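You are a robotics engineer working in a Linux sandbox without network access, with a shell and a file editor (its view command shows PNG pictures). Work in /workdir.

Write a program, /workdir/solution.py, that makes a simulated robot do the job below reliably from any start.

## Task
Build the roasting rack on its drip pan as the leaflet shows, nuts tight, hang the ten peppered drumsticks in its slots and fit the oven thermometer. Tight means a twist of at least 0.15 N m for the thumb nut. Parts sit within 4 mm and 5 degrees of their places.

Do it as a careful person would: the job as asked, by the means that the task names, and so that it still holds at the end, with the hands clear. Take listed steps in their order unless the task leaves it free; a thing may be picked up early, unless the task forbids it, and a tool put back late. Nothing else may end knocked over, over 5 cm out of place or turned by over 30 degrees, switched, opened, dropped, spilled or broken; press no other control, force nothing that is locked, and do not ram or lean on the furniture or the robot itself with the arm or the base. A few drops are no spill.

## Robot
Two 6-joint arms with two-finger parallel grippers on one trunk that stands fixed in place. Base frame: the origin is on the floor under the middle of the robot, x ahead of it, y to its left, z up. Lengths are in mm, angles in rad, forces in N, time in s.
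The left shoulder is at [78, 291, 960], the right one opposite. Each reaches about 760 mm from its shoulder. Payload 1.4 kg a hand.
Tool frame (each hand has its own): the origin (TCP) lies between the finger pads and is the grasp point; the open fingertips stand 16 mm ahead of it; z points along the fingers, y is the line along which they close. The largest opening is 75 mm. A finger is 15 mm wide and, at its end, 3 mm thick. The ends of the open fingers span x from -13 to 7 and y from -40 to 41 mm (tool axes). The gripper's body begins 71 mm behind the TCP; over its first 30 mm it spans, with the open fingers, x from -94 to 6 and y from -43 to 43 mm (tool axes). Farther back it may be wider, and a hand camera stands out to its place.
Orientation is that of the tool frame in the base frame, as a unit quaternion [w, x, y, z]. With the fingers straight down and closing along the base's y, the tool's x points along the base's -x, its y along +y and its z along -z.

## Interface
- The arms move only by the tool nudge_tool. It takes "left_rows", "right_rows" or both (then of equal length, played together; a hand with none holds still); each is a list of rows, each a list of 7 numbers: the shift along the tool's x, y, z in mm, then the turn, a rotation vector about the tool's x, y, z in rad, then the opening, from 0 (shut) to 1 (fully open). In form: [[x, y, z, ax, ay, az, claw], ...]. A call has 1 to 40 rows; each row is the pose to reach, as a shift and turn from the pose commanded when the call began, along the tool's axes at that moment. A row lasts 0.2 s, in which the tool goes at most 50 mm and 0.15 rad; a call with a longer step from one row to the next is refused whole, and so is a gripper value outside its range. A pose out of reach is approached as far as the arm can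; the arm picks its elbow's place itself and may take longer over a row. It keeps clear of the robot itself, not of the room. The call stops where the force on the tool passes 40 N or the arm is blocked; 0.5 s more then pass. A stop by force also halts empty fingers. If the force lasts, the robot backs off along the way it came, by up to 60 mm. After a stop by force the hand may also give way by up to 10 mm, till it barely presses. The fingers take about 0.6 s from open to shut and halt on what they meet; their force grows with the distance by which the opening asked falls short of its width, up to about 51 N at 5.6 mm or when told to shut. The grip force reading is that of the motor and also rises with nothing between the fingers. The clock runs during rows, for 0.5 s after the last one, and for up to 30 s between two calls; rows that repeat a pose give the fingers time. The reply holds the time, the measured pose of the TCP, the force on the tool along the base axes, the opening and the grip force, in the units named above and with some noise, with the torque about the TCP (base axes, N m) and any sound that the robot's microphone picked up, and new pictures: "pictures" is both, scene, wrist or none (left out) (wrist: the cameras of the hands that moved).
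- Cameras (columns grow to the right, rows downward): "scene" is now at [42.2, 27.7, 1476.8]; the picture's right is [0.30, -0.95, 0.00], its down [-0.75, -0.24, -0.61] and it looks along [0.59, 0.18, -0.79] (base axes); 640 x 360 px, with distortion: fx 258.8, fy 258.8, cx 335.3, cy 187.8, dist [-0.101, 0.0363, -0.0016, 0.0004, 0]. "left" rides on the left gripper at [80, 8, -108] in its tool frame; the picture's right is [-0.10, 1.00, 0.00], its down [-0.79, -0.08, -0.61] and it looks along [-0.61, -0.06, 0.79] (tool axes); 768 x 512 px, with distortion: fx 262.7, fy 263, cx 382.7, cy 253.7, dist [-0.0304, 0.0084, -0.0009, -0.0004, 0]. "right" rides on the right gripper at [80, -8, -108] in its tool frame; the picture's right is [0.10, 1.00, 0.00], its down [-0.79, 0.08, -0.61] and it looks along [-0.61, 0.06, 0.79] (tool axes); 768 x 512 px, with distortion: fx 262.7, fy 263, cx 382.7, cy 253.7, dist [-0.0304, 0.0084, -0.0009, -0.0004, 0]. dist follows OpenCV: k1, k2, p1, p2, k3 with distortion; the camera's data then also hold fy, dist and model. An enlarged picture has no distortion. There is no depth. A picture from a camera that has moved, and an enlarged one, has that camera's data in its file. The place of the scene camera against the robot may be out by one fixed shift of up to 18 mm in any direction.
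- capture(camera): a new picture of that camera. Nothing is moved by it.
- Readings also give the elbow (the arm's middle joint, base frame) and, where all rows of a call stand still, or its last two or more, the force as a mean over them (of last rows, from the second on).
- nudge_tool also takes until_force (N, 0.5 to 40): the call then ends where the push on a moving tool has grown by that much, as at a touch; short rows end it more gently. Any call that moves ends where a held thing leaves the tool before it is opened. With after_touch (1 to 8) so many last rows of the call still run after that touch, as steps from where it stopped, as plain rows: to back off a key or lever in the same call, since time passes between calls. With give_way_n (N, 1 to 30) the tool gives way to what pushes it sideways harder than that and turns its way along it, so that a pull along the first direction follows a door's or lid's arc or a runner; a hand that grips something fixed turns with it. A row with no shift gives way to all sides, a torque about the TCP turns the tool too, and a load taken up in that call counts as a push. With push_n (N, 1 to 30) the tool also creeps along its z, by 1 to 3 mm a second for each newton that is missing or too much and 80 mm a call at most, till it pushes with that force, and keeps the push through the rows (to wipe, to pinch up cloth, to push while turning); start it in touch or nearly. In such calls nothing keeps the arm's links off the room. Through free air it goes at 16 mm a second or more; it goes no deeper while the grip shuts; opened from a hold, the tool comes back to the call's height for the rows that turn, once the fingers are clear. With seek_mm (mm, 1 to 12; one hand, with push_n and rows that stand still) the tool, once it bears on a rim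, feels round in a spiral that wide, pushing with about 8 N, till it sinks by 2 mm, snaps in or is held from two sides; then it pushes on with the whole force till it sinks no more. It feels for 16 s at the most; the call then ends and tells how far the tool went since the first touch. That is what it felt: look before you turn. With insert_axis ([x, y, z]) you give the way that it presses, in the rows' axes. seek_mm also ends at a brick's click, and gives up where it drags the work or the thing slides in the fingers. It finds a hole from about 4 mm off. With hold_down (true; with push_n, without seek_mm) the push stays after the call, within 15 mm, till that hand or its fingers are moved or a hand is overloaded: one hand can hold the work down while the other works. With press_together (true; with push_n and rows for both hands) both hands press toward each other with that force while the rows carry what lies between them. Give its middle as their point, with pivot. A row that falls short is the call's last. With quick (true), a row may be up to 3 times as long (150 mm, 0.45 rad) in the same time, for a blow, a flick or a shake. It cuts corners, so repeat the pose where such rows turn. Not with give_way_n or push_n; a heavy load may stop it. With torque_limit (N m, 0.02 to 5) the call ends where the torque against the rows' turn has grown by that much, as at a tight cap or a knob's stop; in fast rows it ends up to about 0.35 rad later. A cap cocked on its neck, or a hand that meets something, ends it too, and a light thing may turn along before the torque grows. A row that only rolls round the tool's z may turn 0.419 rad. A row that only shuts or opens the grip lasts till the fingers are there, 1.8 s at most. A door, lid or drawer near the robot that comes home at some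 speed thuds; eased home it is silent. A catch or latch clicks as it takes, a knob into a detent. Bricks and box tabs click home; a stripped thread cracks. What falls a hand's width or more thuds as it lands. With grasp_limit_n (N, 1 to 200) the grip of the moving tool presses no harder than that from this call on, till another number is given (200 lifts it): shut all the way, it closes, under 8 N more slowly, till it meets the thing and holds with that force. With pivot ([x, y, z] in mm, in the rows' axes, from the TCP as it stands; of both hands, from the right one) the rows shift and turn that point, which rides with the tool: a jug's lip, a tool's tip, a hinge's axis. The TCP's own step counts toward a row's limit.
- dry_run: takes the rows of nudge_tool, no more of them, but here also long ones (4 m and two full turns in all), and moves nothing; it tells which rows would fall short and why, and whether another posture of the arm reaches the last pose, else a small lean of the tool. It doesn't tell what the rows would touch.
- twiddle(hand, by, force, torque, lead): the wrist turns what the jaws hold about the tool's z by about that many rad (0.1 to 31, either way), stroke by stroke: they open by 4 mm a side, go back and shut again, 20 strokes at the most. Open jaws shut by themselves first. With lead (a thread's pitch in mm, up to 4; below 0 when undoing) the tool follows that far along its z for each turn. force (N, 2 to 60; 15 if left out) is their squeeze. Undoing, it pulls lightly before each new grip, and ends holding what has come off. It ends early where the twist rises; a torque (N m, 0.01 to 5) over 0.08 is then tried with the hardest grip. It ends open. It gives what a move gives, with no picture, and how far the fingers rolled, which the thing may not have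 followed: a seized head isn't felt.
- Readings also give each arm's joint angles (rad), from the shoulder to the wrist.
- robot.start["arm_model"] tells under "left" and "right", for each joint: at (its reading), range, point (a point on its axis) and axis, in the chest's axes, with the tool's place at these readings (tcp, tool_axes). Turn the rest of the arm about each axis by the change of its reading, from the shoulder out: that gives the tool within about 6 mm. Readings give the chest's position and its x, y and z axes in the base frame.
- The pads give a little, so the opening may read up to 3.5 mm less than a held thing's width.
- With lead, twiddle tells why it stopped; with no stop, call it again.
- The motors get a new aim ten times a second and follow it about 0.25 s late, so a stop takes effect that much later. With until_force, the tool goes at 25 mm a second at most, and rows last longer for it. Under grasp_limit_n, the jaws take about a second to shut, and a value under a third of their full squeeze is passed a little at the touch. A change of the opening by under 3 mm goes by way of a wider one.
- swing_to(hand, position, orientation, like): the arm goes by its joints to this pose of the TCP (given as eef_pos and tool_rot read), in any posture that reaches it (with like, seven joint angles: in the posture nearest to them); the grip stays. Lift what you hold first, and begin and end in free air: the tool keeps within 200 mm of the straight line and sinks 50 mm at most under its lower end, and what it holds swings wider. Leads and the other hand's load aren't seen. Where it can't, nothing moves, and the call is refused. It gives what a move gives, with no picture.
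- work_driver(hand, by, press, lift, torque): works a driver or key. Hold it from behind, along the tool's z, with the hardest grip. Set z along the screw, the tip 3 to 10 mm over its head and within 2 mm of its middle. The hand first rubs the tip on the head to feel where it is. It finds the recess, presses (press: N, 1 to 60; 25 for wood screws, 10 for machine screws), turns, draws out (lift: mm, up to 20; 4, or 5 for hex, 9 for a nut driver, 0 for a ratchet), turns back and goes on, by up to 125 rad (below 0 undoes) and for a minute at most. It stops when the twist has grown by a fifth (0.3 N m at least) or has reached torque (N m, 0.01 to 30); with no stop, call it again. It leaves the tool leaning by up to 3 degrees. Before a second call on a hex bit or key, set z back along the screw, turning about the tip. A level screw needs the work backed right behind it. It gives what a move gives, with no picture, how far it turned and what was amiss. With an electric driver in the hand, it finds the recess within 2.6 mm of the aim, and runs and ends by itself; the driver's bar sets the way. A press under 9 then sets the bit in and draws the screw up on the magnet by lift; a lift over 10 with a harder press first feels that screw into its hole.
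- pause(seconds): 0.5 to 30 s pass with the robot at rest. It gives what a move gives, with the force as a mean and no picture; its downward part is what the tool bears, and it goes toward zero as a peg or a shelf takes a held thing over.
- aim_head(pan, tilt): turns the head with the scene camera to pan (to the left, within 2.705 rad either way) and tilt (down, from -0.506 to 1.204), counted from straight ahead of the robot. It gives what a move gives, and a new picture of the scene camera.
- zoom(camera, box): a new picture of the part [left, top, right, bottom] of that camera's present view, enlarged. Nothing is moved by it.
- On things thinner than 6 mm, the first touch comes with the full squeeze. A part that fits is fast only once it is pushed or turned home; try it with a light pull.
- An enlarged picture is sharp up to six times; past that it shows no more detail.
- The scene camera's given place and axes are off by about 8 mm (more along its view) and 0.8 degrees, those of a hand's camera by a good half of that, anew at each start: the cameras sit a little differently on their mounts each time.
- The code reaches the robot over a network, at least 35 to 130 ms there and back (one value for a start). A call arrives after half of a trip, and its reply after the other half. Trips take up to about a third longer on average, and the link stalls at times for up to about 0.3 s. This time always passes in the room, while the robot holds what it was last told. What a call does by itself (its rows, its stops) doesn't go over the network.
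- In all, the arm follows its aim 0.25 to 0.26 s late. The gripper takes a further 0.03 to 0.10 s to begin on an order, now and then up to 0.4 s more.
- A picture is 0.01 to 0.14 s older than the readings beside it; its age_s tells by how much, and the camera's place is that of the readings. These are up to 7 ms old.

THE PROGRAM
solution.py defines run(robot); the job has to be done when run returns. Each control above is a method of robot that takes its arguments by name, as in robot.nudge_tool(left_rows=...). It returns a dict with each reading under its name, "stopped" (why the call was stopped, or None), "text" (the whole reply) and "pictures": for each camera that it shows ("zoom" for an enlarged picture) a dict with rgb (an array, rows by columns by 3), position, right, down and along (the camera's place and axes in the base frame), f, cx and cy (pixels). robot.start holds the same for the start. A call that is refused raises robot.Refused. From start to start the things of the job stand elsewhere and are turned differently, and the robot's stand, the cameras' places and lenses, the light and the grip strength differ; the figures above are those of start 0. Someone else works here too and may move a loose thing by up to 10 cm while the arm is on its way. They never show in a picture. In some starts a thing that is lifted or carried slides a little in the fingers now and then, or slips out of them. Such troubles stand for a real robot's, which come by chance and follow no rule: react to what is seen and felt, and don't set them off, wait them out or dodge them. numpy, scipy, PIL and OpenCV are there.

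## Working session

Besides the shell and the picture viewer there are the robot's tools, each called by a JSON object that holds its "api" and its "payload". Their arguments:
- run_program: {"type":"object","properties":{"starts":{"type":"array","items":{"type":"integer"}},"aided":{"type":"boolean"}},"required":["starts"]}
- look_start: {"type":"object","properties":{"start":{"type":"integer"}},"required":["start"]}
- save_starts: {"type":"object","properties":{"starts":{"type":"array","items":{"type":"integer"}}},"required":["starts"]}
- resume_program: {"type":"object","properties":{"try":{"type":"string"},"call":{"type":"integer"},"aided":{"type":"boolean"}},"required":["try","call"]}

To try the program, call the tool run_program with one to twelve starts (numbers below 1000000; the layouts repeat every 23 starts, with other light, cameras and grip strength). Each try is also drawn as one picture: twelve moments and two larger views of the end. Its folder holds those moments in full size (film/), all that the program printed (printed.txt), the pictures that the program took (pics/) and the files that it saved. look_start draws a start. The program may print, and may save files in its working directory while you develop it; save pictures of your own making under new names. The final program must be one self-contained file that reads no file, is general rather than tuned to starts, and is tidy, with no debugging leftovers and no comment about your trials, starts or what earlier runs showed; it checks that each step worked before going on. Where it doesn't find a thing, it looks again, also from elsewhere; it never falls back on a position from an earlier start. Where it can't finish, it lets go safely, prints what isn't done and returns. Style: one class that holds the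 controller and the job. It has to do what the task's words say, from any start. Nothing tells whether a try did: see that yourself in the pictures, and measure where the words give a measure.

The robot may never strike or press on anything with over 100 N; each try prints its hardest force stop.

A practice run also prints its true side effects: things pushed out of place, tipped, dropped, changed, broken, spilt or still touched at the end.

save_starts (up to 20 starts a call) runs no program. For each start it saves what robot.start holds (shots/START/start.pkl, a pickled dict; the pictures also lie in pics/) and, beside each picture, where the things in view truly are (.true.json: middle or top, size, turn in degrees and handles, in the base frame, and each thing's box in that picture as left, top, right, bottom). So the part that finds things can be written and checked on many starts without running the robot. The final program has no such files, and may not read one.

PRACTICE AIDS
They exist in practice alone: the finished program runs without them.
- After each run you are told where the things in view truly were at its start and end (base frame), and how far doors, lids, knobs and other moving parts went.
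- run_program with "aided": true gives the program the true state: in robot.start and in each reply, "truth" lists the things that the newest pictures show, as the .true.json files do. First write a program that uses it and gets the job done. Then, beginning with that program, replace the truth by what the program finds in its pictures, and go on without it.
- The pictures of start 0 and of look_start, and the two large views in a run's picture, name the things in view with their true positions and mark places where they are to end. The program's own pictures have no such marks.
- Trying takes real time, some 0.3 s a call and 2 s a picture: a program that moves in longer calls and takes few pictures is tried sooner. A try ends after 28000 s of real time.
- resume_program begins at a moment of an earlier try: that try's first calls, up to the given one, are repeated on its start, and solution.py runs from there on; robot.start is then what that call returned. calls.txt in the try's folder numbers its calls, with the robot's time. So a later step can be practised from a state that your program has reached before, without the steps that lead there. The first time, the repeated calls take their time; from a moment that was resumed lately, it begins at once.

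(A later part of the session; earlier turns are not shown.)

View /tmp/a.png

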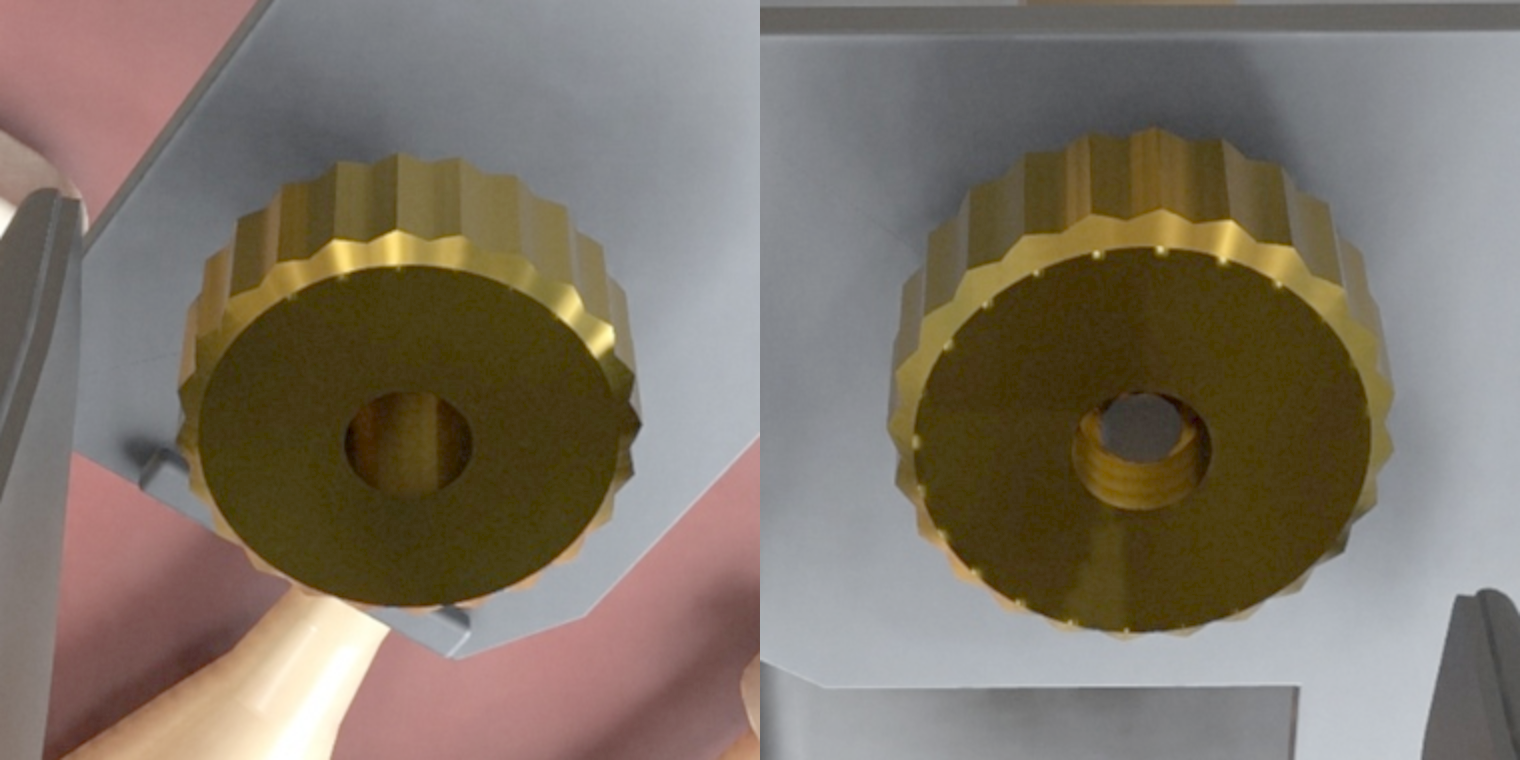

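```bash
cd /workdir; ls; wc -l src/*.py dev/*.py; cat src/a_geo.py src/b_vis.py
```

```text
dev
pics
runs
shots
solution.py
src
start0
   240 src/a_geo.py
   196 src/b_vis.py
   229 src/c_parts.py
   258 src/d_arm.py
   192 src/e_look.py
    99 src/f_find.py
   156 src/g_handle.py
    89 src/h_job.py
    44 dev/ba.py
    66 dev/ctl.py
    99 dev/dbg.py
    17 dev/e1.py
    26 dev/e2.py
    45 dev/e3.py
     6 dev/ed.py
    28 dev/kin.py
    49 dev/lib.py
    44 dev/load.py
    63 dev/loc0.py
     5 dev/logv.py
     8 dev/mk.py
    65 dev/mock.py
    13 dev/mont.py
    26 dev/t1.py
    21 dev/t10.py
    21 dev/t11.py
    14 dev/t12.py
    22 dev/t13.py
    25 dev/t14.py
    19 dev/t2.py
    20 dev/t20.py
    16 dev/t21.py
    11 dev/t22.py
    27 dev/t23.py
    17 dev/t24.py
    12 dev/t25.py
    23 dev/t26.py
    11 dev/t27.py
    25 dev/t28.py
     8 dev/t29.py
    14 dev/t3.py
    16 dev/t30.py
     6 dev/t31.py
    17 dev/t32.py
    22 dev/t33.py
    13 dev/t34.py
    13 dev/t4.py
    22 dev/t5.py
    25 dev/t6.py
    18 dev/t7.py
    31 dev/t8.py
     7 dev/t9.py
    97 dev/vis0.py
    51 dev/x1.py
    18 dev/x2.py
    66 dev/x3.py
    74 dev/x4.py
    31 dev/x5.py
  2896 total
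"""Builds the drumstick roaster: legs, plate, thumb nuts, drumsticks and thermometer.

All places are kept in the site frame: its origin lies on the floor under the middle of the drip
pan, x runs along the pan away from the robot and z points up. Lengths are in mm, angles in rad.
Every hand picture is matched to the edges of the kit, which keeps a model of each arm's errors
up to date; moves are planned through that model against boxes that stand for the things around.
"""
from types import SimpleNamespace as Record

import cv2
import numpy as np
from scipy.sparse.csgraph import dijkstra
from scipy.spatial.transform import Rotation

DEG = np.pi / 180
UP = np.array([0., 0., 1.])
HANDS = ("left", "right")

# The arm: six joints, mirrored so that both arms share one set of equations.
MIRROR = {"left": -1, "right": 1}
SHOULDER = {"left": np.array([60., 300., 960.]), "right": np.array([60., -300., 960.])}
JOINT_AXES = (2, 1, 1, 1, 0, 2)
JOINT_OFFSETS = np.array([[0, 0, 0], [20, 0, 0], [0, 0, 264], [-60, 0, 245], [0, 0, 74], [0, 0, 0.]])
TOOL_OFFSET = np.array([44, 0, 166.3])
FOREARM, FOREARM_BEND = np.hypot(60, 245), np.arctan2(60, 245)
JOINT_LOW = np.array([-2.583, -1.535, FOREARM_BEND + 0.2, -1.535, -1.535, -2.059])
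JOINT_HIGH = np.array([2.583, 2.059, 3.054, 1.535, 1.535, 2.059])
LINK_MASSES = ((1, 1.47, (0, 0, 132)), (2, 0.98, (-30, 0, 122)), (3, 0.47, (0, 0, 37)),
               (4, 0.4, (0, 0, 20)), (5, 0.5, (5, 0, 85)))
FULL_OPENING, JAW_ROOM, REGRASP_COST = 75.0, 16.0, 1.5
CAMERA_AXIS = np.array([-0.61, 0, 0.79])

# The arm's errors, as (usual value, spread). Per joint, in degrees: offset, sag per N m, slack
# that gravity takes up, slack behind the motor, and a part that changes from pose to pose.
# Then the shift of the shoulder, and the shift and turn of the camera on its mount.
ERROR_PRIOR = np.hstack([
    np.array([[0, -0.7, 0.7, 0.7, 0, 0], [1.0, 0.8, 0.8, 2.5, 1.5, 2.5]]) * DEG,
    np.array([[0, 0.07, -0.05, 0.5, 1, 0], [0, 0.02, 0.15, 0.3, 1.5, 0]]) * DEG,
    np.array([[0, 0, 0, 0.12, 0.15, 0.6], [0, 0, 0, 0.1, 0.25, 0.5]]) * DEG,
    np.array([[-0.14, -0.07, -0.03, -0.03, -0.1, -0.07], [0.04, 0.04, 0.03, 0.03, 0.04, 0.04]]) * DEG,
    np.array([[0, 0, 0, 0, 0, 0], [0.07, 0.06, 0.08, 0.12, 0.15, 0.2]]) * DEG,
    [[0, 0, 0], [14, 12, 7]],
    [[0, 0, 0], [4, 4, 4]],
    np.array([[0, 0, 0], [0.5, 0.5, 0.5]]) * DEG])
PASSING, SHOULDER_SHIFT, MOUNT = slice(24, 30), slice(30, 33), slice(33, 39)

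# Postures for measuring them: degrees aside from the pan, reach, height, and the lean, roll and tilt of the hand.
VIEWPOINTS = np.array([[0, 330, 1010, 5, 0, 0], [25, 380, 990, 12, 55, 0], [-5, 330, 990, 5, -50, 0],
                       [15, 470, 985, 40, 10, 0], [30, 330, 980, 0, 20, 25], [0, 400, 985, 20, -10, -20]])
HEAD = np.array([20., 0, 1480])

# The kit.
TABLE_TOP, MAT_TOP, PAN_FLOOR, PAN_RIM, SOCKET_TOP = 740.0, 749.8, 754.0, 768.8, 779.1
MAT_HALF, PAN_HALF, PLATE_HALF = (170, 440), (166.5, 92.5), (158, 70)
CORNERS = np.array([[143., 45], [143, -45], [-143, 45], [-143, -45]])
LEG_HALF, LEG_LENGTH, STUD_LENGTH = 6.0, 150.0, 16.0
PLATE_THICKNESS, BOSS_RADIUS, BOSS_HEIGHT = 3.0, 12.0, 27.0
PLATE_TOP = PAN_FLOOR + LEG_LENGTH + PLATE_THICKNESS
SLOTS = np.array([108., 54, 0, -54, -108])


def frame(origin=(0, 0, 0), axes=np.eye(3)):
    """Pose matrices from origins and axes, of which either may be a stack."""
    origin, axes = np.asarray(origin, float), np.asarray(axes, float)
    pose = np.zeros(np.broadcast_shapes(origin.shape[:-1], axes.shape[:-2]) + (4, 4))
    pose[..., :3, :3], pose[..., :3, 3], pose[..., 3, 3] = axes, origin, 1
    return pose


def inverse(pose):
    return np.linalg.inv(pose)


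def placed(pose, points):
    return np.asarray(points, float) @ np.swapaxes(pose[..., :3, :3], -1, -2) + pose[..., None, :3, 3]


def turn(vector):
    vector = np.array(vector, float)
    return Rotation.from_rotvec(vector.reshape(-1, 3)).as_matrix().reshape(vector.shape + (3,))


def turn_of(axes):
    return Rotation.from_matrix(axes).as_rotvec()


def spin(axis, angle):
    """Turns about the x, y or z axis."""
    i, j = (axis + 1) % 3, (axis + 2) % 3
    axes = np.zeros(np.shape(angle) + (3, 3))
    axes[..., axis, axis] = 1
    axes[..., i, i] = axes[..., j, j] = np.cos(angle)
    axes[..., j, i], axes[..., i, j] = np.sin(angle), -np.sin(angle)
    return axes


def shifted(pose, shift):
    return frame(pose[..., :3, 3] + shift, pose[..., :3, :3])


def nudged(pose, change):
    """The pose shifted, and turned about its own origin, along the outer axes."""
    return frame(pose[:3, 3] + change[:3], turn(change[3:6]) @ pose[:3, :3])


def difference(goal, pose):
    return np.r_[goal[:3, 3] - pose[:3, 3], turn_of(goal[:3, :3] @ pose[:3, :3].T)]


def between(start, goal, count):
    change = difference(goal, start)
    return np.array([nudged(start, change * k / count) for k in range(1, count + 1)])


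def pointing(heading, lean):
    """Tool axes with level jaws: the fingers point down, leant forward along the heading."""
    return spin(2, heading) @ spin(1, np.pi - np.asarray(lean))


def grid(*values):
    return [column.ravel() for column in np.meshgrid(*values, indexing="ij")]


def link_frames(joints):
    """The frames of the six links and the tool, from the shoulder."""
    frames, pose = [], np.eye(4)
    for k in range(6):
        pose = pose @ frame(JOINT_OFFSETS[k], spin(JOINT_AXES[k], joints[..., k]))
        frames.append(pose)
    return frames + [pose @ frame(TOOL_OFFSET)]


def joints_for(tool):
    """The joint angles for tool poses given from the shoulder; NaN where out of reach."""
    wrist = tool[..., :3, 3] - tool[..., :3, :3] @ TOOL_OFFSET
    swing = np.arctan2(wrist[..., 1], wrist[..., 0])
    axes = spin(2, -swing) @ tool[..., :3, :3]
    pitch = (np.arctan2(axes[..., 0, 2], axes[..., 2, 2]) + np.pi / 4) % (2 * np.pi) - np.pi / 4
    out = np.hypot(wrist[..., 0], wrist[..., 1]) - 20 - 74 * np.sin(pitch)
    height = wrist[..., 2] - 74 * np.cos(pitch)
    cosine = (out ** 2 + height ** 2 - 264 ** 2 - FOREARM ** 2) / (2 * 264 * FOREARM)
    bend = np.arccos(np.where(np.abs(cosine) <= 1, cosine, np.nan))
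    upper = np.arctan2(out, height) - np.arctan2(FOREARM * np.sin(bend), 264 + FOREARM * cosine)
    elbow = bend + FOREARM_BEND
    return np.stack([swing, upper, elbow, pitch - upper - elbow, -np.arcsin(np.clip(axes[..., 1, 2], -1, 1)),
                     np.arctan2(axes[..., 1, 0], axes[..., 1, 1])], -1)


def joint_margin(joints):
    return np.nan_to_num(np.minimum(joints - JOINT_LOW, JOINT_HIGH - joints).min(-1), nan=-1)


def gravity_torques(joints, load):
    frames = link_frames(joints)
    torques = np.zeros(joints.shape)
    for link, mass, centre in LINK_MASSES + ((6, load, (0, 0, 0)),):
        centre = placed(frames[link], [centre])[..., 0, :]
        for k in range(min(link, 5) + 1):
            moment = np.cross(centre - frames[k][..., :3, 3], -9.81e-3 * mass * UP)
            torques[..., k] += (moment * frames[k][..., :3, JOINT_AXES[k]]).sum(-1)
    return torques


def friction_play(torques):
    """How far each joint trails its command while it moves."""
    return np.array([3, 4.5, 6, 8, 8, 7]) * 1e-3 + np.abs(torques) * np.array([0, 0.9, 0.9, 1.5, 0, 0]) * 1e-3


def load_lead(joints, load):
    """How far a load pulls each joint from its command."""
    return (gravity_torques(joints, 0) - gravity_torques(joints, load)) / np.array([150, 150, 130, 80, 40, 40])


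def balls_along(start, end, radius, count):
    return np.c_[np.linspace(start, end, count), np.full(count, radius)]


def gripper_balls(hand, opening):
    """Balls (x, y, z, radius) that fill the hand, in the tool frame."""
    balls = []
    for z, thickness, back, count in ((14, 3.4, -5, 3), (8, 4, -10, 3), (2, 5, -16, 4), (-5, 7, -22, 4),
                                      (-13, 9, -29, 4), (-22, 13, -37, 4), (-33, 18, -50, 4), (-52, 32, -92, 4)):
        radius = thickness / 2
        for y in (-opening / 2 - radius, opening / 2 + radius):
            balls.append(balls_along((6 - radius, y, z), (back + radius, y, z), radius, count))
    balls += [balls_along((-80, y, -84), (-8, y, -84), 17, 4) for y in (-30, 0, 30)]
    balls += [balls_along((-44, 0, -112), (-44, 0, -166), 32, 3), balls_along((-4, 0, -120), (64, 0, -120), 9, 6),
              [[85, -8 * MIRROR[hand], -116, 17]]]
    return np.vstack(balls)


ARM_BALLS = ((2, balls_along((-55, 0, 30), (-60, 0, 245), 42, 5)),
             (3, np.array([[0, 0, 37, 38], [-58, 0, 74, 40], [-20, 0, 74, 36]])))


def box(pose, half, radius=0.0):
    """An obstacle: a box of these half sizes, swollen by a radius."""
    extent = np.abs(pose[:3, :3]) @ half + radius
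    return Record(into=inverse(pose), half=np.array(half, float), radius=radius, low=pose[:3, 3] - extent, high=pose[:3, 3] + extent)


def corners_of(low, high):
    return np.array(grid(*zip(low, high)), float).T


def block(low, high):
    low, high = np.array(low, float), np.array(high, float)
    return box(frame((low + high) / 2), (high - low) / 2)


def robot_boxes(chest):
    """The trunk and the neck, from a pose midway between the shoulders."""
    return [box(chest @ frame((-60, 0, -260)), (140, 380, 270)), box(chest @ frame((-60, 0, 240)), (90, 60, 400))]


def distances(points, boxes, most=75.0):
    """From each point, of a list or a stack of lists, to the nearest box."""
    nearest = np.full(points.shape[:-1], most)
    lists = points.reshape(-1, *points.shape[-2:])
    low, high = lists.min(0, initial=1e4) - most, lists.max(0, initial=-1e4) + most
    for each in boxes:
        near = ((high > each.low) & (low < each.high)).all(1)
        if near.any():
            excess = np.abs(points[..., near, :] @ each.into[:3, :3].T + each.into[:3, 3]) - each.half
            outside, deepest = np.maximum(excess, 0), np.maximum(np.maximum(excess[..., 0], excess[..., 1]), excess[..., 2])
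            gap = np.sqrt(np.einsum("...i,...i", outside, outside)) + np.minimum(deepest, 0) - each.radius
            nearest[..., near] = np.minimum(nearest[..., near], gap)
    return nearest


def in_sight(eye, points, boxes):
    """Which points no box hides from the eye."""
    if not len(boxes):
        return np.ones(len(points), bool)
    into, reach = np.array([each.into for each in boxes]), np.array([[each.half + each.radius] for each in boxes])
    start = placed(into, [eye])
    span = placed(into, points) - start + 1e-9
    first, second = (-reach - start) / span, (reach - start) / span
    enter, leave = np.minimum(first, second).max(2), np.maximum(first, second).min(2)
    return ~((enter < leave) & (leave > 0) & (enter < 1 - 4 / np.linalg.norm(span, axis=2))).any(0)

# Edges are arrays of rows (x, y, z, and the edge's direction there).

def line_edges(start, end, count):
    start, end = np.array(start, float), np.array(end, float)
    along = (np.arange(count)[:, None] + 0.5) / count
    return np.hstack([start + (end - start) * along, np.tile((end - start) / np.linalg.norm(end - start), (count, 1))])


def polygon_edges(corners, z, step):
    corners = np.c_[corners, np.full(len(corners), z)]
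    return np.vstack([line_edges(a, b, max(1, round(np.linalg.norm(b - a) / step)))
                      for a, b in zip(corners, np.roll(corners, -1, 0))])


def arc_edges(centre, radius, angles):
    outward = np.c_[np.cos(angles), np.sin(angles), np.zeros(len(angles))]
    return np.hstack([centre + radius * outward, np.cross(UP, outward)])


def ring_edges(centre, radius, count):
    return arc_edges(centre, radius, np.arange(count) * 2 * np.pi / count)


def rectangle_edges(centre, half, step, rounding=0):
    """The anticlockwise outline of a level rectangle."""
    edges = []
    for k in range(4):
        a, b = half if k % 2 == 0 else half[::-1]
        side = [line_edges((a, rounding - b, 0), (a, b - rounding, 0), max(2, round(2 * (b - rounding) / step)))]
        if rounding:
            side.append(arc_edges((a - rounding, b - rounding, 0), rounding, np.array([15, 45, 75]) * DEG))
        edges.append(edges_at(frame(centre, spin(2, k * np.pi / 2)), np.vstack(side)))
    return np.vstack(edges)


def edges_at(pose, edges):
    return np.concatenate([placed(pose, edges[:, :3]), edges[:, 3:] @ np.swapaxes(pose[..., :3, :3], -1, -2)], -1)


def faces(eye, edges):
    """For an anticlockwise level outline: where the wall under it faces the eye."""
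    return ((eye - edges[:, :3]) * np.cross(edges[:, 3:], UP)).sum(1) > 0


def plate_outline(step):
    """The plate's top face, with its middle at the origin."""
    side = [(-158, -70)]
    for x in SLOTS[::-1]:
        side += [(x - 13.5, -70), (x - 9, -62), (x - 9, -34), (x + 9, -34), (x + 9, -62), (x + 13.5, -70)]
    side = np.array(side + [(158, -70)])
    return polygon_edges(np.vstack([side, -side]), 0, step)


def camera_pose(picture):
    axes = np.array([picture["right"], picture["down"], picture["along"]], float).T
    return frame(picture["position"], Rotation.from_matrix(axes).as_matrix())


def make_view(picture, pose):
    """An undistorted picture with its camera."""
    image, focal = np.ascontiguousarray(picture["rgb"]), picture["f"]
    centre = np.array([picture["cx"], picture["cy"]], float)
    if picture.get("dist") is not None:
        ideal = np.array([[focal, 0, centre[0]], [0, focal, centre[1]], [0, 0, 1]])
        lens = ideal.copy()
        lens[1, 1] = picture.get("fy", focal)
        image = cv2.undistort(image, lens, np.array(picture["dist"], float), None, ideal)
    return Record(image=image, soft=cv2.GaussianBlur(image.astype(np.float32), (0, 0), 0.8), focal=focal,
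                  centre=centre, pose=pose, scale=max(1, focal / 263) ** 0.7, mask=None)


def project(view, points):
    local = (points - view.pose[:3, 3]) @ view.pose[:3, :3]
    return view.centre + view.focal * local[..., :2] / np.maximum(local[..., 2:], 1e-3)


def rays(view, pixels):
    flat = (np.asarray(pixels, float) - view.centre) / view.focal
    return np.concatenate([flat, np.ones(flat.shape[:-1] + (1,))], -1) @ view.pose[:3, :3].T


def on_level(view, pixels, z):
    """Where the rays of these pixels meet the height z."""
    ray = rays(view, pixels)
    return view.pose[:3, 3] + ray * (z - view.pose[2, 3]) / ray[..., 2:]


def sample(image, pixels):
    flat = np.clip(pixels, -9, 9999).reshape(-1, 2).astype(np.float32)
    rows = np.resize(flat, (len(flat) // 1000 + 1, 1000, 2))
    values = cv2.remap(image, rows, None, cv2.INTER_LINEAR, borderMode=cv2.BORDER_REPLICATE)
    return values.reshape((-1,) + image.shape[2:])[:len(flat)].reshape(pixels.shape[:-1] + image.shape[2:])


def in_view(view, pixels, border=3):
    height, width = view.image.shape[:2]
    inside = ((pixels > border) & (pixels < np.array([width, height]) - 1 - border)).all(-1)
    return inside if view.mask is None else inside & (sample(view.mask, pixels) == 0)


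def project_edges(view, edges):
    """The pixels of edges, and unit normals that point to their right as seen in the picture."""
    pixels = project(view, edges[..., :3])
    along = project(view, edges[..., :3] + 0.3 * edges[..., 3:]) - pixels
    along /= np.linalg.norm(along, axis=-1, keepdims=True) + 1e-9
    return pixels, np.stack([-along[..., 1], along[..., 0]], -1)


def thinned(view, edges):
    """The edges in view, without those that crowd together in the picture."""
    pixels = project(view, edges[:, :3])
    first = np.unique(pixels // 5, axis=0, return_index=True)[1]
    return edges[first[in_view(Record(image=view.image, mask=None), pixels[first], -40)]]


def match_edges(view, edges, reach):
    """For each edge, the strongest step in colour within reach of it."""
    reach = np.ceil(reach * view.scale)
    pixels, normals = project_edges(view, edges)
    seen = in_view(view, pixels, reach + 2)
    offsets = np.arange(-reach - 1, reach + 1.01, 0.5)
    across = pixels[:, None] + offsets[:, None] * normals[:, None]
    profile = sum(sample(view.soft, across + k * normals[:, None, ::-1] * [1, -1]) for k in (-1.5, 0, 1.5)) / 3
    steps, offsets = np.linalg.norm(profile[:, 2:] - profile[:, :-2], axis=2), offsets[1:-1]
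    best = np.clip(np.argmax(steps * np.exp(-0.5 * (offsets / reach) ** 2), 1), 1, len(offsets) - 2)
    before, peak, after = (steps[np.arange(len(best)), best + k] for k in (-1, 0, 1))
    offset = offsets[best] + 0.5 * np.clip(0.5 * (before - after) / np.minimum(before - 2 * peak + after, -1e-6), -1, 1)
    return pixels + normals * offset[:, None], normals, seen, seen & (peak > 4) & (np.abs(offset) < reach - 0.5)


def fit_edges(views, shape, spread, reaches=(6, 3, 2), start=None):
    """Finds the parameters at which shape(parameters, view) lies on the edges in the views.

    The spread is that of the parameters about zero, as deviations or as a covariance."""
    spread = np.asarray(spread, float)
    covariance = spread if spread.ndim == 2 else np.diag(spread ** 2)
    prior, probes = np.linalg.inv(covariance), np.diag(np.sqrt(np.diag(covariance)) * 1e-3)
    values = np.zeros(len(prior)) if start is None else np.array(start, float)
    for reach in reaches:
        matches = [match_edges(view, shape(values, view), reach) for view in views]

        def misses(at):
            return np.concatenate([((project(view, shape(at, view)[:, :3]) - pixels) * normals).sum(1)[found] / view.scale
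                                   for view, (pixels, normals, _, found) in zip(views, matches)])

        miss = misses(values)
        slopes = np.array([(misses(values + probe) - miss) / probe.sum() for probe in probes]).T
        step = np.zeros(len(values))
        for width in np.geomspace(reach / 2, max(0.3, reach / 6), 6):
            weights = 1 / (1 + ((miss + slopes @ step) / width) ** 2) / (0.1 + len(miss) / 200)
            information = slopes.T @ (slopes * weights[:, None])
            step = -np.linalg.solve(information + prior, slopes.T @ (weights * miss) + prior @ values)
        values = values + step
    hits = int((np.abs(miss + slopes @ step) < 0.9).sum())
    return Record(values=values, covariance=np.linalg.inv(information + prior), hits=hits,
                  share=hits / max(1, sum(match[2].sum() for match in matches)))


def redness(view):
    """A picture that is light on the mat, and dark on wood, which is more yellow, and on grey."""
    return 500 * np.clip(cv2.GaussianBlur(np.log(view.soft + 10) @ np.float32([1, -2, 1]), (0, 0), 1), 0.1, 0.3)[..., None]


def finger_edges(opening):
    """The outline of both fingers as the hand's camera sees it, in the tool frame."""
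    edges = np.vstack([line_edges((6.3, 2.3, 15), (7, 7.4, -14.4), 10)[:-1], line_edges((7, 7.4, -14.4), (8.2, 23.5, -54.7), 12)[1:-3],
                       line_edges((7, 0.25, 14.8), (-5.6, -0.3, 16.2), 4), line_edges((-5.6, -0.3, 16.2), (-41, 1.2, -25), 14)[1:],
                       [[6.1, 1.8, 15.4, 0, 1, 0]]]) + [0, opening / 2, 0, 0, 0, 0]
    return np.vstack([edges, edges * [1, -1, 1, 1, -1, 1]])


def edge_field(image, blur):
    """Where a picture has steps in colour, and their direction as a doubled angle."""
    down, across = np.gradient(image, axis=(0, 1))
    strength = (down ** 2 + across ** 2).sum(2) + 64
    field = np.dstack([(across ** 2 - down ** 2).sum(2) / strength, 2 * (across * down).sum(2) / strength])
    return cv2.GaussianBlur(field, (0, 0), blur)


def edge_scores(view, field, edges):
    """For stacks of edges: how much of each stack lies along steps in colour."""
    scores = []
    for part in np.array_split(edges, len(edges) // 2000 + 1):
        pixels, normals = project_edges(view, part)
        doubled = np.stack([normals[..., 0] ** 2 - normals[..., 1] ** 2, 2 * normals[..., 0] * normals[..., 1]], -1)
        scores.append(((sample(field, pixels) * doubled).sum(-1) * in_view(view, pixels)).mean(-1))
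    return np.concatenate(scores)


def cover(mask, view, centres, radii):
    """Marks what these balls hide."""
    depths = (centres - view.pose[:3, 3]) @ view.pose[:3, 2]
    for pixel, radius in zip(project(view, centres[depths > 0]), (view.focal * radii / np.maximum(depths, 30))[depths > 0]):
        cv2.circle(mask, tuple(int(v) for v in np.clip(pixel, -5000, 5000)), int(radius), 255, -1)
    return mask
```

```bash
cd /workdir; cat src/c_parts.py
```

```text
# The parts. Each has its z axis along its length, pointing up once it is fitted.

def leg_edges(eye, step):
    corners = np.array([[1, 1], [-1, 1], [-1, -1], [1, -1]]) * LEG_HALF
    edges = [line_edges((*corner, 0), (*corner, LEG_LENGTH), int(30 / step) + 2) for corner in corners
             if ((eye[:2] - corner) * corner > 0).any()]
    for z, shows in ((0, eye[2] < 0), (LEG_LENGTH, eye[2] > LEG_LENGTH)):
        end = rectangle_edges((0, 0, z), (LEG_HALF, LEG_HALF), step)
        edges.append(end[faces(eye, end) | shows])
    tip = LEG_LENGTH + STUD_LENGTH
    stud = turned_edges(((LEG_LENGTH + 2, 2.9), (tip, 2.9)), eye, step, ((tip, 2.9),))
    return np.vstack(edges + [stud])


def turned_edges(profile, eye, step, rings):
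    """What shows from the eye of a turned shape: the outline of its (height, radius) profile, and these rings."""
    heights, radii = np.array(profile, float).T
    edges = [np.zeros((0, 6))] + [ring_edges((0, 0, z), radius, int(6 * radius / step) + 4) for z, radius in rings]
    for (low, inner), (high, outer) in zip(profile, profile[1:]):
        cosine = (inner + (eye[2] - low) * (outer - inner) / max(high - low, 1e-3)) / max(np.hypot(*eye[:2]), 1e-3)
        if high - low > 1 and abs(cosine) < 1:
            for angle in np.arctan2(eye[1], eye[0]) + np.array([-1, 1]) * np.arccos(cosine):
                outward = np.array([np.cos(angle), np.sin(angle), 0])
                edges.append(line_edges(inner * outward + low * UP, outer * outward + high * UP, int((high - low) / step) + 1))
    edges = np.vstack(edges)
    sight = eye - edges[:, :3]
    passed = edges[:, None, :3] + (sight / np.linalg.norm(sight, axis=1)[:, None])[:, None] * np.geomspace(1.5, 110, 22)[:, None]
    width = np.interp(passed[..., 2], heights, radii, left=0, right=0)
    hidden = (np.hypot(passed[..., 0], passed[..., 1]) < width - 0.3) & (passed[..., 2] < heights[-1] - 0.1)
    return edges[~hidden.any(1)]


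def turned(profile, rings, flatness=1.0):
    """The outline function of a turned shape, which may be flattened along its x axis."""
    sizes = np.array([flatness, 1, 1])
    return lambda eye, step: turned_edges(profile, eye / sizes, step, rings) * np.tile(sizes, 2)


def plate_edges(eye, step):
    outline = plate_outline(3 * step)
    boss = turned_edges(((0, BOSS_RADIUS), (BOSS_HEIGHT, BOSS_RADIUS)), eye, step, ((BOSS_HEIGHT, BOSS_RADIUS),))
    return np.vstack([outline[~faces(eye, outline)], boss] + [ring_edges((*corner, 0), 4, 10) for corner in CORNERS])


def golden(colour):
    return colour[..., 2] < 0.42 * colour[..., 1]


def grey(colour):
    return (colour[..., 1] > 0.85 * colour[..., 0]) & (colour[..., 2] > 0.85 * colour[..., 1])


def pale(colour):
    bright = colour[..., 1] > 0.7 * np.percentile(colour[..., 1], 99)
    return bright & (colour[..., 1] > 0.75 * colour[..., 0]) & (colour[..., 2] > 0.76 * colour[..., 1])


def red(colour):
    return (colour[..., 1] < 0.75 * colour[..., 0]) & (colour[..., 2] > 0.8 * colour[..., 1])


def holds_on(solids, grips, spins=(0,)):
    """Ways to hold a part, as tool poses in its frame, in runs of leans from 0 to 350 degrees.

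    A grip is: which solid, the height on the axis, the width there, how far ahead of the TCP it lies, and a cost."""
    rows, about, lean = grid(np.arange(len(grips)), np.array(spins) * DEG, np.arange(0, 360, 10) * DEG)
    solid, height, width, depth, cost = np.array(grips, float)[rows].T
    tools = frame(height[:, None] * UP, pointing(about, lean)) @ frame(-depth[:, None] * UP)
    for k, tool in enumerate(tools):
        balls = gripper_balls("left", width[k] + 3)
        others = [box(frame((0, 0, z)), half, radius) for j, (z, half, radius) in enumerate(solids) if j != solid[k]]
        own = [box(frame((0, 0, z)), half, radius) for z, half, radius in solids]
        centres = placed(tool, balls[:, :3])
        gaps = np.where(balls[:, 2] < -60, distances(centres, own) - 4, distances(centres, others)) - balls[:, 3]
        cost[k] += np.inf if gaps.min() < 2 else 0
    return Record(tools=tools, heights=height, widths=width, costs=cost)


def kind_of(name, solids, grips=((0, 0, 0, 0, 0),), spins=(0,), **traits):
    return Record(name=name, solids=solids, holds=holds_on(solids, grips, spins), **traits)


# outline: its edges as seen from a place. solids: swollen boxes (height of the middle, half sizes, swelling).
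# tint: a colour that shows within reach of the height 'middle' on its axis. rests: the tilts, in degrees, at
# which it can lie, with the height of that middle and the headings that look different. alike: into how many
# like sectors a turn about its axis falls.
LEG = kind_of("leg", outline=leg_edges, solids=((75, (6, 6, 75), 0.5), (156, (0, 0, 7), 2)), tint=grey, middle=148, reach=6, tinted=0.2, busy=5,
              rests=((0, 148, range(0, 90, 15)), (90, 6, range(0, 360, 5))), alike=4, weight=0.15, landmark=1, wobble=0.008,
              grips=((0, 115, 12, 6, 0), (0, 100, 12, 11, 0.5)))
PLATE = kind_of("plate", outline=plate_edges, solids=((-1.5, (156, 68, 0), 2), (12, (0, 0, 4), 12)), tint=grey, middle=0, reach=60, tinted=0.75, busy=8,
                rests=((0, 14, range(0, 180, 3)),), alike=2, weight=0.8, landmark=1, wobble=0.008, grips=((1, 16, 24, 6, 0),), spins=range(0, 180, 45))
NUT = kind_of("nut", outline=turned(((0, 7), (5, 7), (5, 11.7), (15, 11.7)), ((0, 3.2), (0, 7), (5, 11.7), (15, 11.7), (15, 3.2))),
              solids=((7.5, (4, 4, 0), 8),), tint=golden, middle=10, reach=10, tinted=0.06, busy=8,
              rests=((0, 10, [0]), (180, 5, [0]), (90, 12, range(0, 360, 20))), alike=24, weight=0.03, landmark=0, wobble=0.07,
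              grips=((0, 10, 24, 9, 0), (0, 10, 24, 11.5, 0.6), (0, 10, 24, 14, 1.5)))
DRUMSTICK = kind_of("drumstick",
                    outline=turned(((-114, 8), (-108, 16.7), (-98, 21.4), (-86, 23.4), (-74, 22.2), (-62, 18.7), (-48, 14), (-34, 9.5),
                                    (-22, 7.4), (-8, 6.9), (-1, 7), (0, 11), (3.5, 14.2), (11.7, 14.2), (16, 10.5)),
                                   ((-114, 8), (0, 11), (16, 10.5)), 0.855),
                    solids=((8, (4, 4, 0), 9), (-20, (0, 0, 16), 7), (-55, (0, 0, 5), 15), (-86, (0, 0, 5), 22)),
                    tint=pale, middle=-80, reach=12, tinted=0.5, busy=16, rests=((93, 18.5, range(0, 360, 6)),), alike=2, weight=0.1, landmark=5, wobble=0.02,
                    grips=((0, 8, 28, 8, 0),))
THERMOMETER = kind_of("thermometer", outline=turned(((0, 0.5), (4, 2), (66, 2), (68, 22), (80, 22)), ((68, 22), (80, 22))),
                      solids=((33, (0, 0, 31), 2.5), (73, (13, 13, 0), 7)), tint=grey, middle=73, reach=22, tinted=0.05, busy=14,
                      rests=((180, 7, [0]), (90, 22, range(0, 360, 8)), (72, 23, range(0, 360, 8)), (63, 28, range(0, 360, 8)),
                             (160, 13, range(0, 360, 30))), alike=24, weight=0.04, landmark=0, wobble=0.07,
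                      grips=((1, 74, 44, 6, 0), (1, 74, 44, 12, 0.8), (0, 45, 4, 9, 0.5), (0, 20, 4, 9, 1)))
POST = kind_of("post", outline=turned(((0, 12), (70, 12)), ((70, 12), (70, 3.5))), solids=((32, (3, 3, 28), 10),),
               tint=red, middle=68, reach=8, tinted=0.3, busy=8, rests=((0, 68, [0]),), landmark=3, wobble=0.005)


def resting_spread(kind):
    return np.diag([3.5, 3.5, 1.0, kind.wobble, kind.wobble, 0.07]) ** 2


def part_edges(kind, pose, eye, step):
    return edges_at(pose, kind.outline(placed(inverse(pose), [eye])[0], step))


def part_boxes(kind, pose):
    return [box(pose @ frame((0, 0, z)), half, radius) for z, half, radius in kind.solids]


def part_balls(kind, pose):
    balls = []
    for z, half, radius in kind.solids:
        slim = max(half[:2]) < 8
        spans = [np.zeros(1) if slim and axis < 2 else np.linspace(-size, size, int(np.ceil(size / (6 if slim else 14))) + 1)
                 for axis, size in enumerate(half)]
        centres = placed(pose, np.array(grid(*spans)).T + z * UP)
        balls.append(np.c_[centres, np.full(len(centres), radius + slim * 1.2 * half[0])])
    return np.vstack(balls)


def middle_of(kind, poses):
    return poses[..., :3, 3] + kind.middle * poses[..., :3, 2]


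def posed(kind, middles, axes):
    return frame(middles - kind.middle * axes[..., 2], axes)


def moved_about_middle(kind, pose, change):
    return posed(kind, middle_of(kind, pose) + change[..., :3], turn(change[..., 3:]) @ pose[..., :3, :3])


def pose_scores(view, field, kind, poses, step=5):
    """How well the part, at each of these poses, explains edges in the view."""
    eyes = ((view.pose[:3, 3] - poses[:, :3, 3])[:, None] @ poses[:, :3, :3])[:, 0]
    sectors = np.round(5 * eyes / np.linalg.norm(eyes, axis=1)[:, None]) @ [1, 16, 256]
    scores = np.zeros(len(poses))
    for sector in np.unique(sectors):
        group = sectors == sector
        scores[group] = edge_scores(view, field, edges_at(poses[group], kind.outline(eyes[group].mean(0), step)))
    return scores


def fit_part(views, kind, pose, spread, boxes=(), reaches=(5, 3, 2)):
    """Fits a part's pose, of which the spread is given about its middle, to its edges in the views."""
    outlines = {}
    for view in views:
        edges = kind.outline(placed(inverse(pose), [view.pose[:3, 3]])[0], 2.5)
        outlines[id(view)] = edges[in_sight(view.pose[:3, 3], placed(pose, edges[:, :3]), boxes)]
    fit = fit_edges(views, lambda change, view: edges_at(moved_about_middle(kind, pose, change), outlines[id(view)]), spread, reaches)
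    fit.pose = moved_about_middle(kind, pose, fit.values)
    return fit


def apart(kind, poses, scores, gap, most):
    """The best poses, no two of which are alike."""
    ends = np.hstack([middle_of(kind, poses), 30 * poses[:, :3, 2]])
    chosen, scores = [], scores.copy()
    while len(chosen) < most and scores.max(initial=-1) > 0:
        chosen.append(np.argmax(scores))
        scores[np.linalg.norm(ends - ends[chosen[-1]], axis=1) < gap] = -1
    return poses[chosen]


def search(view, kind, spots, rests, random, most):
    """Parts that rest in these ways at any of these spots on the ground, as fits, the best first."""
    scale = view.focal / np.median(np.linalg.norm(spots - view.pose[:3, 3], axis=1))
    field, shown = edge_field(view.soft, max(1, 0.9 * scale)), view.mask == 0
    tinted = cv2.GaussianBlur((kind.tint(view.soft + 4) & shown).astype(np.float32), (0, 0), kind.reach * scale / 2)
    busy = cv2.GaussianBlur(np.linalg.norm(field, axis=2) * shown, (0, 0), kind.busy * scale)
    likely = ((tinted > kind.tinted) & (busy > 0.03 + 0.5 / kind.busy)).astype(np.uint8)
    poses = []
    for tilt, height, headings in rests:
        pixels = project(view, spots + height * UP)
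        middles = spots[(sample(likely, pixels) > 0) & in_view(view, pixels)] + height * UP
        poses += [posed(kind, middles, spin(2, heading * DEG) @ spin(1, tilt * DEG)) for heading in headings]
    poses = np.concatenate(poses)
    if not len(poses):
        return []
    poses = apart(kind, poses, pose_scores(view, edge_field(view.soft, 2 * scale), kind, poses, 9), 14, 6 * most + 24)
    for size in (1, 0.5):
        tried = moved_about_middle(kind, poses[:, None], size * random.normal(size=(len(poses), 40, 6)) * [2, 2, 0, 0, 0, 0.05])
        scores = pose_scores(view, field, kind, tried.reshape(-1, 4, 4)).reshape(-1, 40)
        poses = tried[np.arange(len(poses)), scores.argmax(1)]
    fits = [fit_part([view], kind, pose, resting_spread(kind), (), (3, 2, 2)) for pose in apart(kind, poses, scores.max(1), 10, 2 * most + 6)]
    for fit in fits:
        fit.score = pose_scores(view, field, kind, fit.pose[None], 2.5)[0]
    return sorted(fits, key=lambda fit: -fit.score)


def refit(view, kind, pose, spread, boxes, random):
    """Fits a part that should be near a pose, also if it is some way off."""
    fit = fit_part([view], kind, pose, spread, boxes)
    for stages in (((2, 3), (0.8, 2), (0.4, 1.2)), ((5, 5), (2, 3), (0.8, 2), (0.4, 1.2))):
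        if fit.share < 0.85:
            changes = np.zeros((1, 6))
            for size, blur in stages:
                changes = changes[random.integers(len(changes), size=800)] + size * random.multivariate_normal(np.zeros(6), spread, 800)
                scores = pose_scores(view, edge_field(view.soft, blur * view.scale), kind, moved_about_middle(kind, pose, changes))
                changes = changes[np.argsort(-scores)[:20]]
            second = fit_part([view], kind, moved_about_middle(kind, pose, changes[0]), 2 * spread, boxes, (4, 3, 2))
            fit = second if second.share > fit.share + 0.07 else fit
    return fit


def finger_boxes(opening):
    """The fingers, in the tool frame."""
    return [block((back, side * (opening / 2 + 1) - (side < 0) * thick, low), (7, side * (opening / 2 + 1) + (side > 0) * thick, high))
            for side in (-1, 1) for low, high, back, thick in ((0, 15, -12, 3), (-15, 0, -25, 6), (-40, -15, -45, 12))]


COUNTS = {"leg": 4, "plate": 1, "nut": 4, "drumstick": 10, "thermometer": 1, "post": 1}
UNSEEN = ("ground", "pan", "leaflet", "robot", "unexplored")
FIXTURES = UNSEEN + ("holders", "sockets")
```

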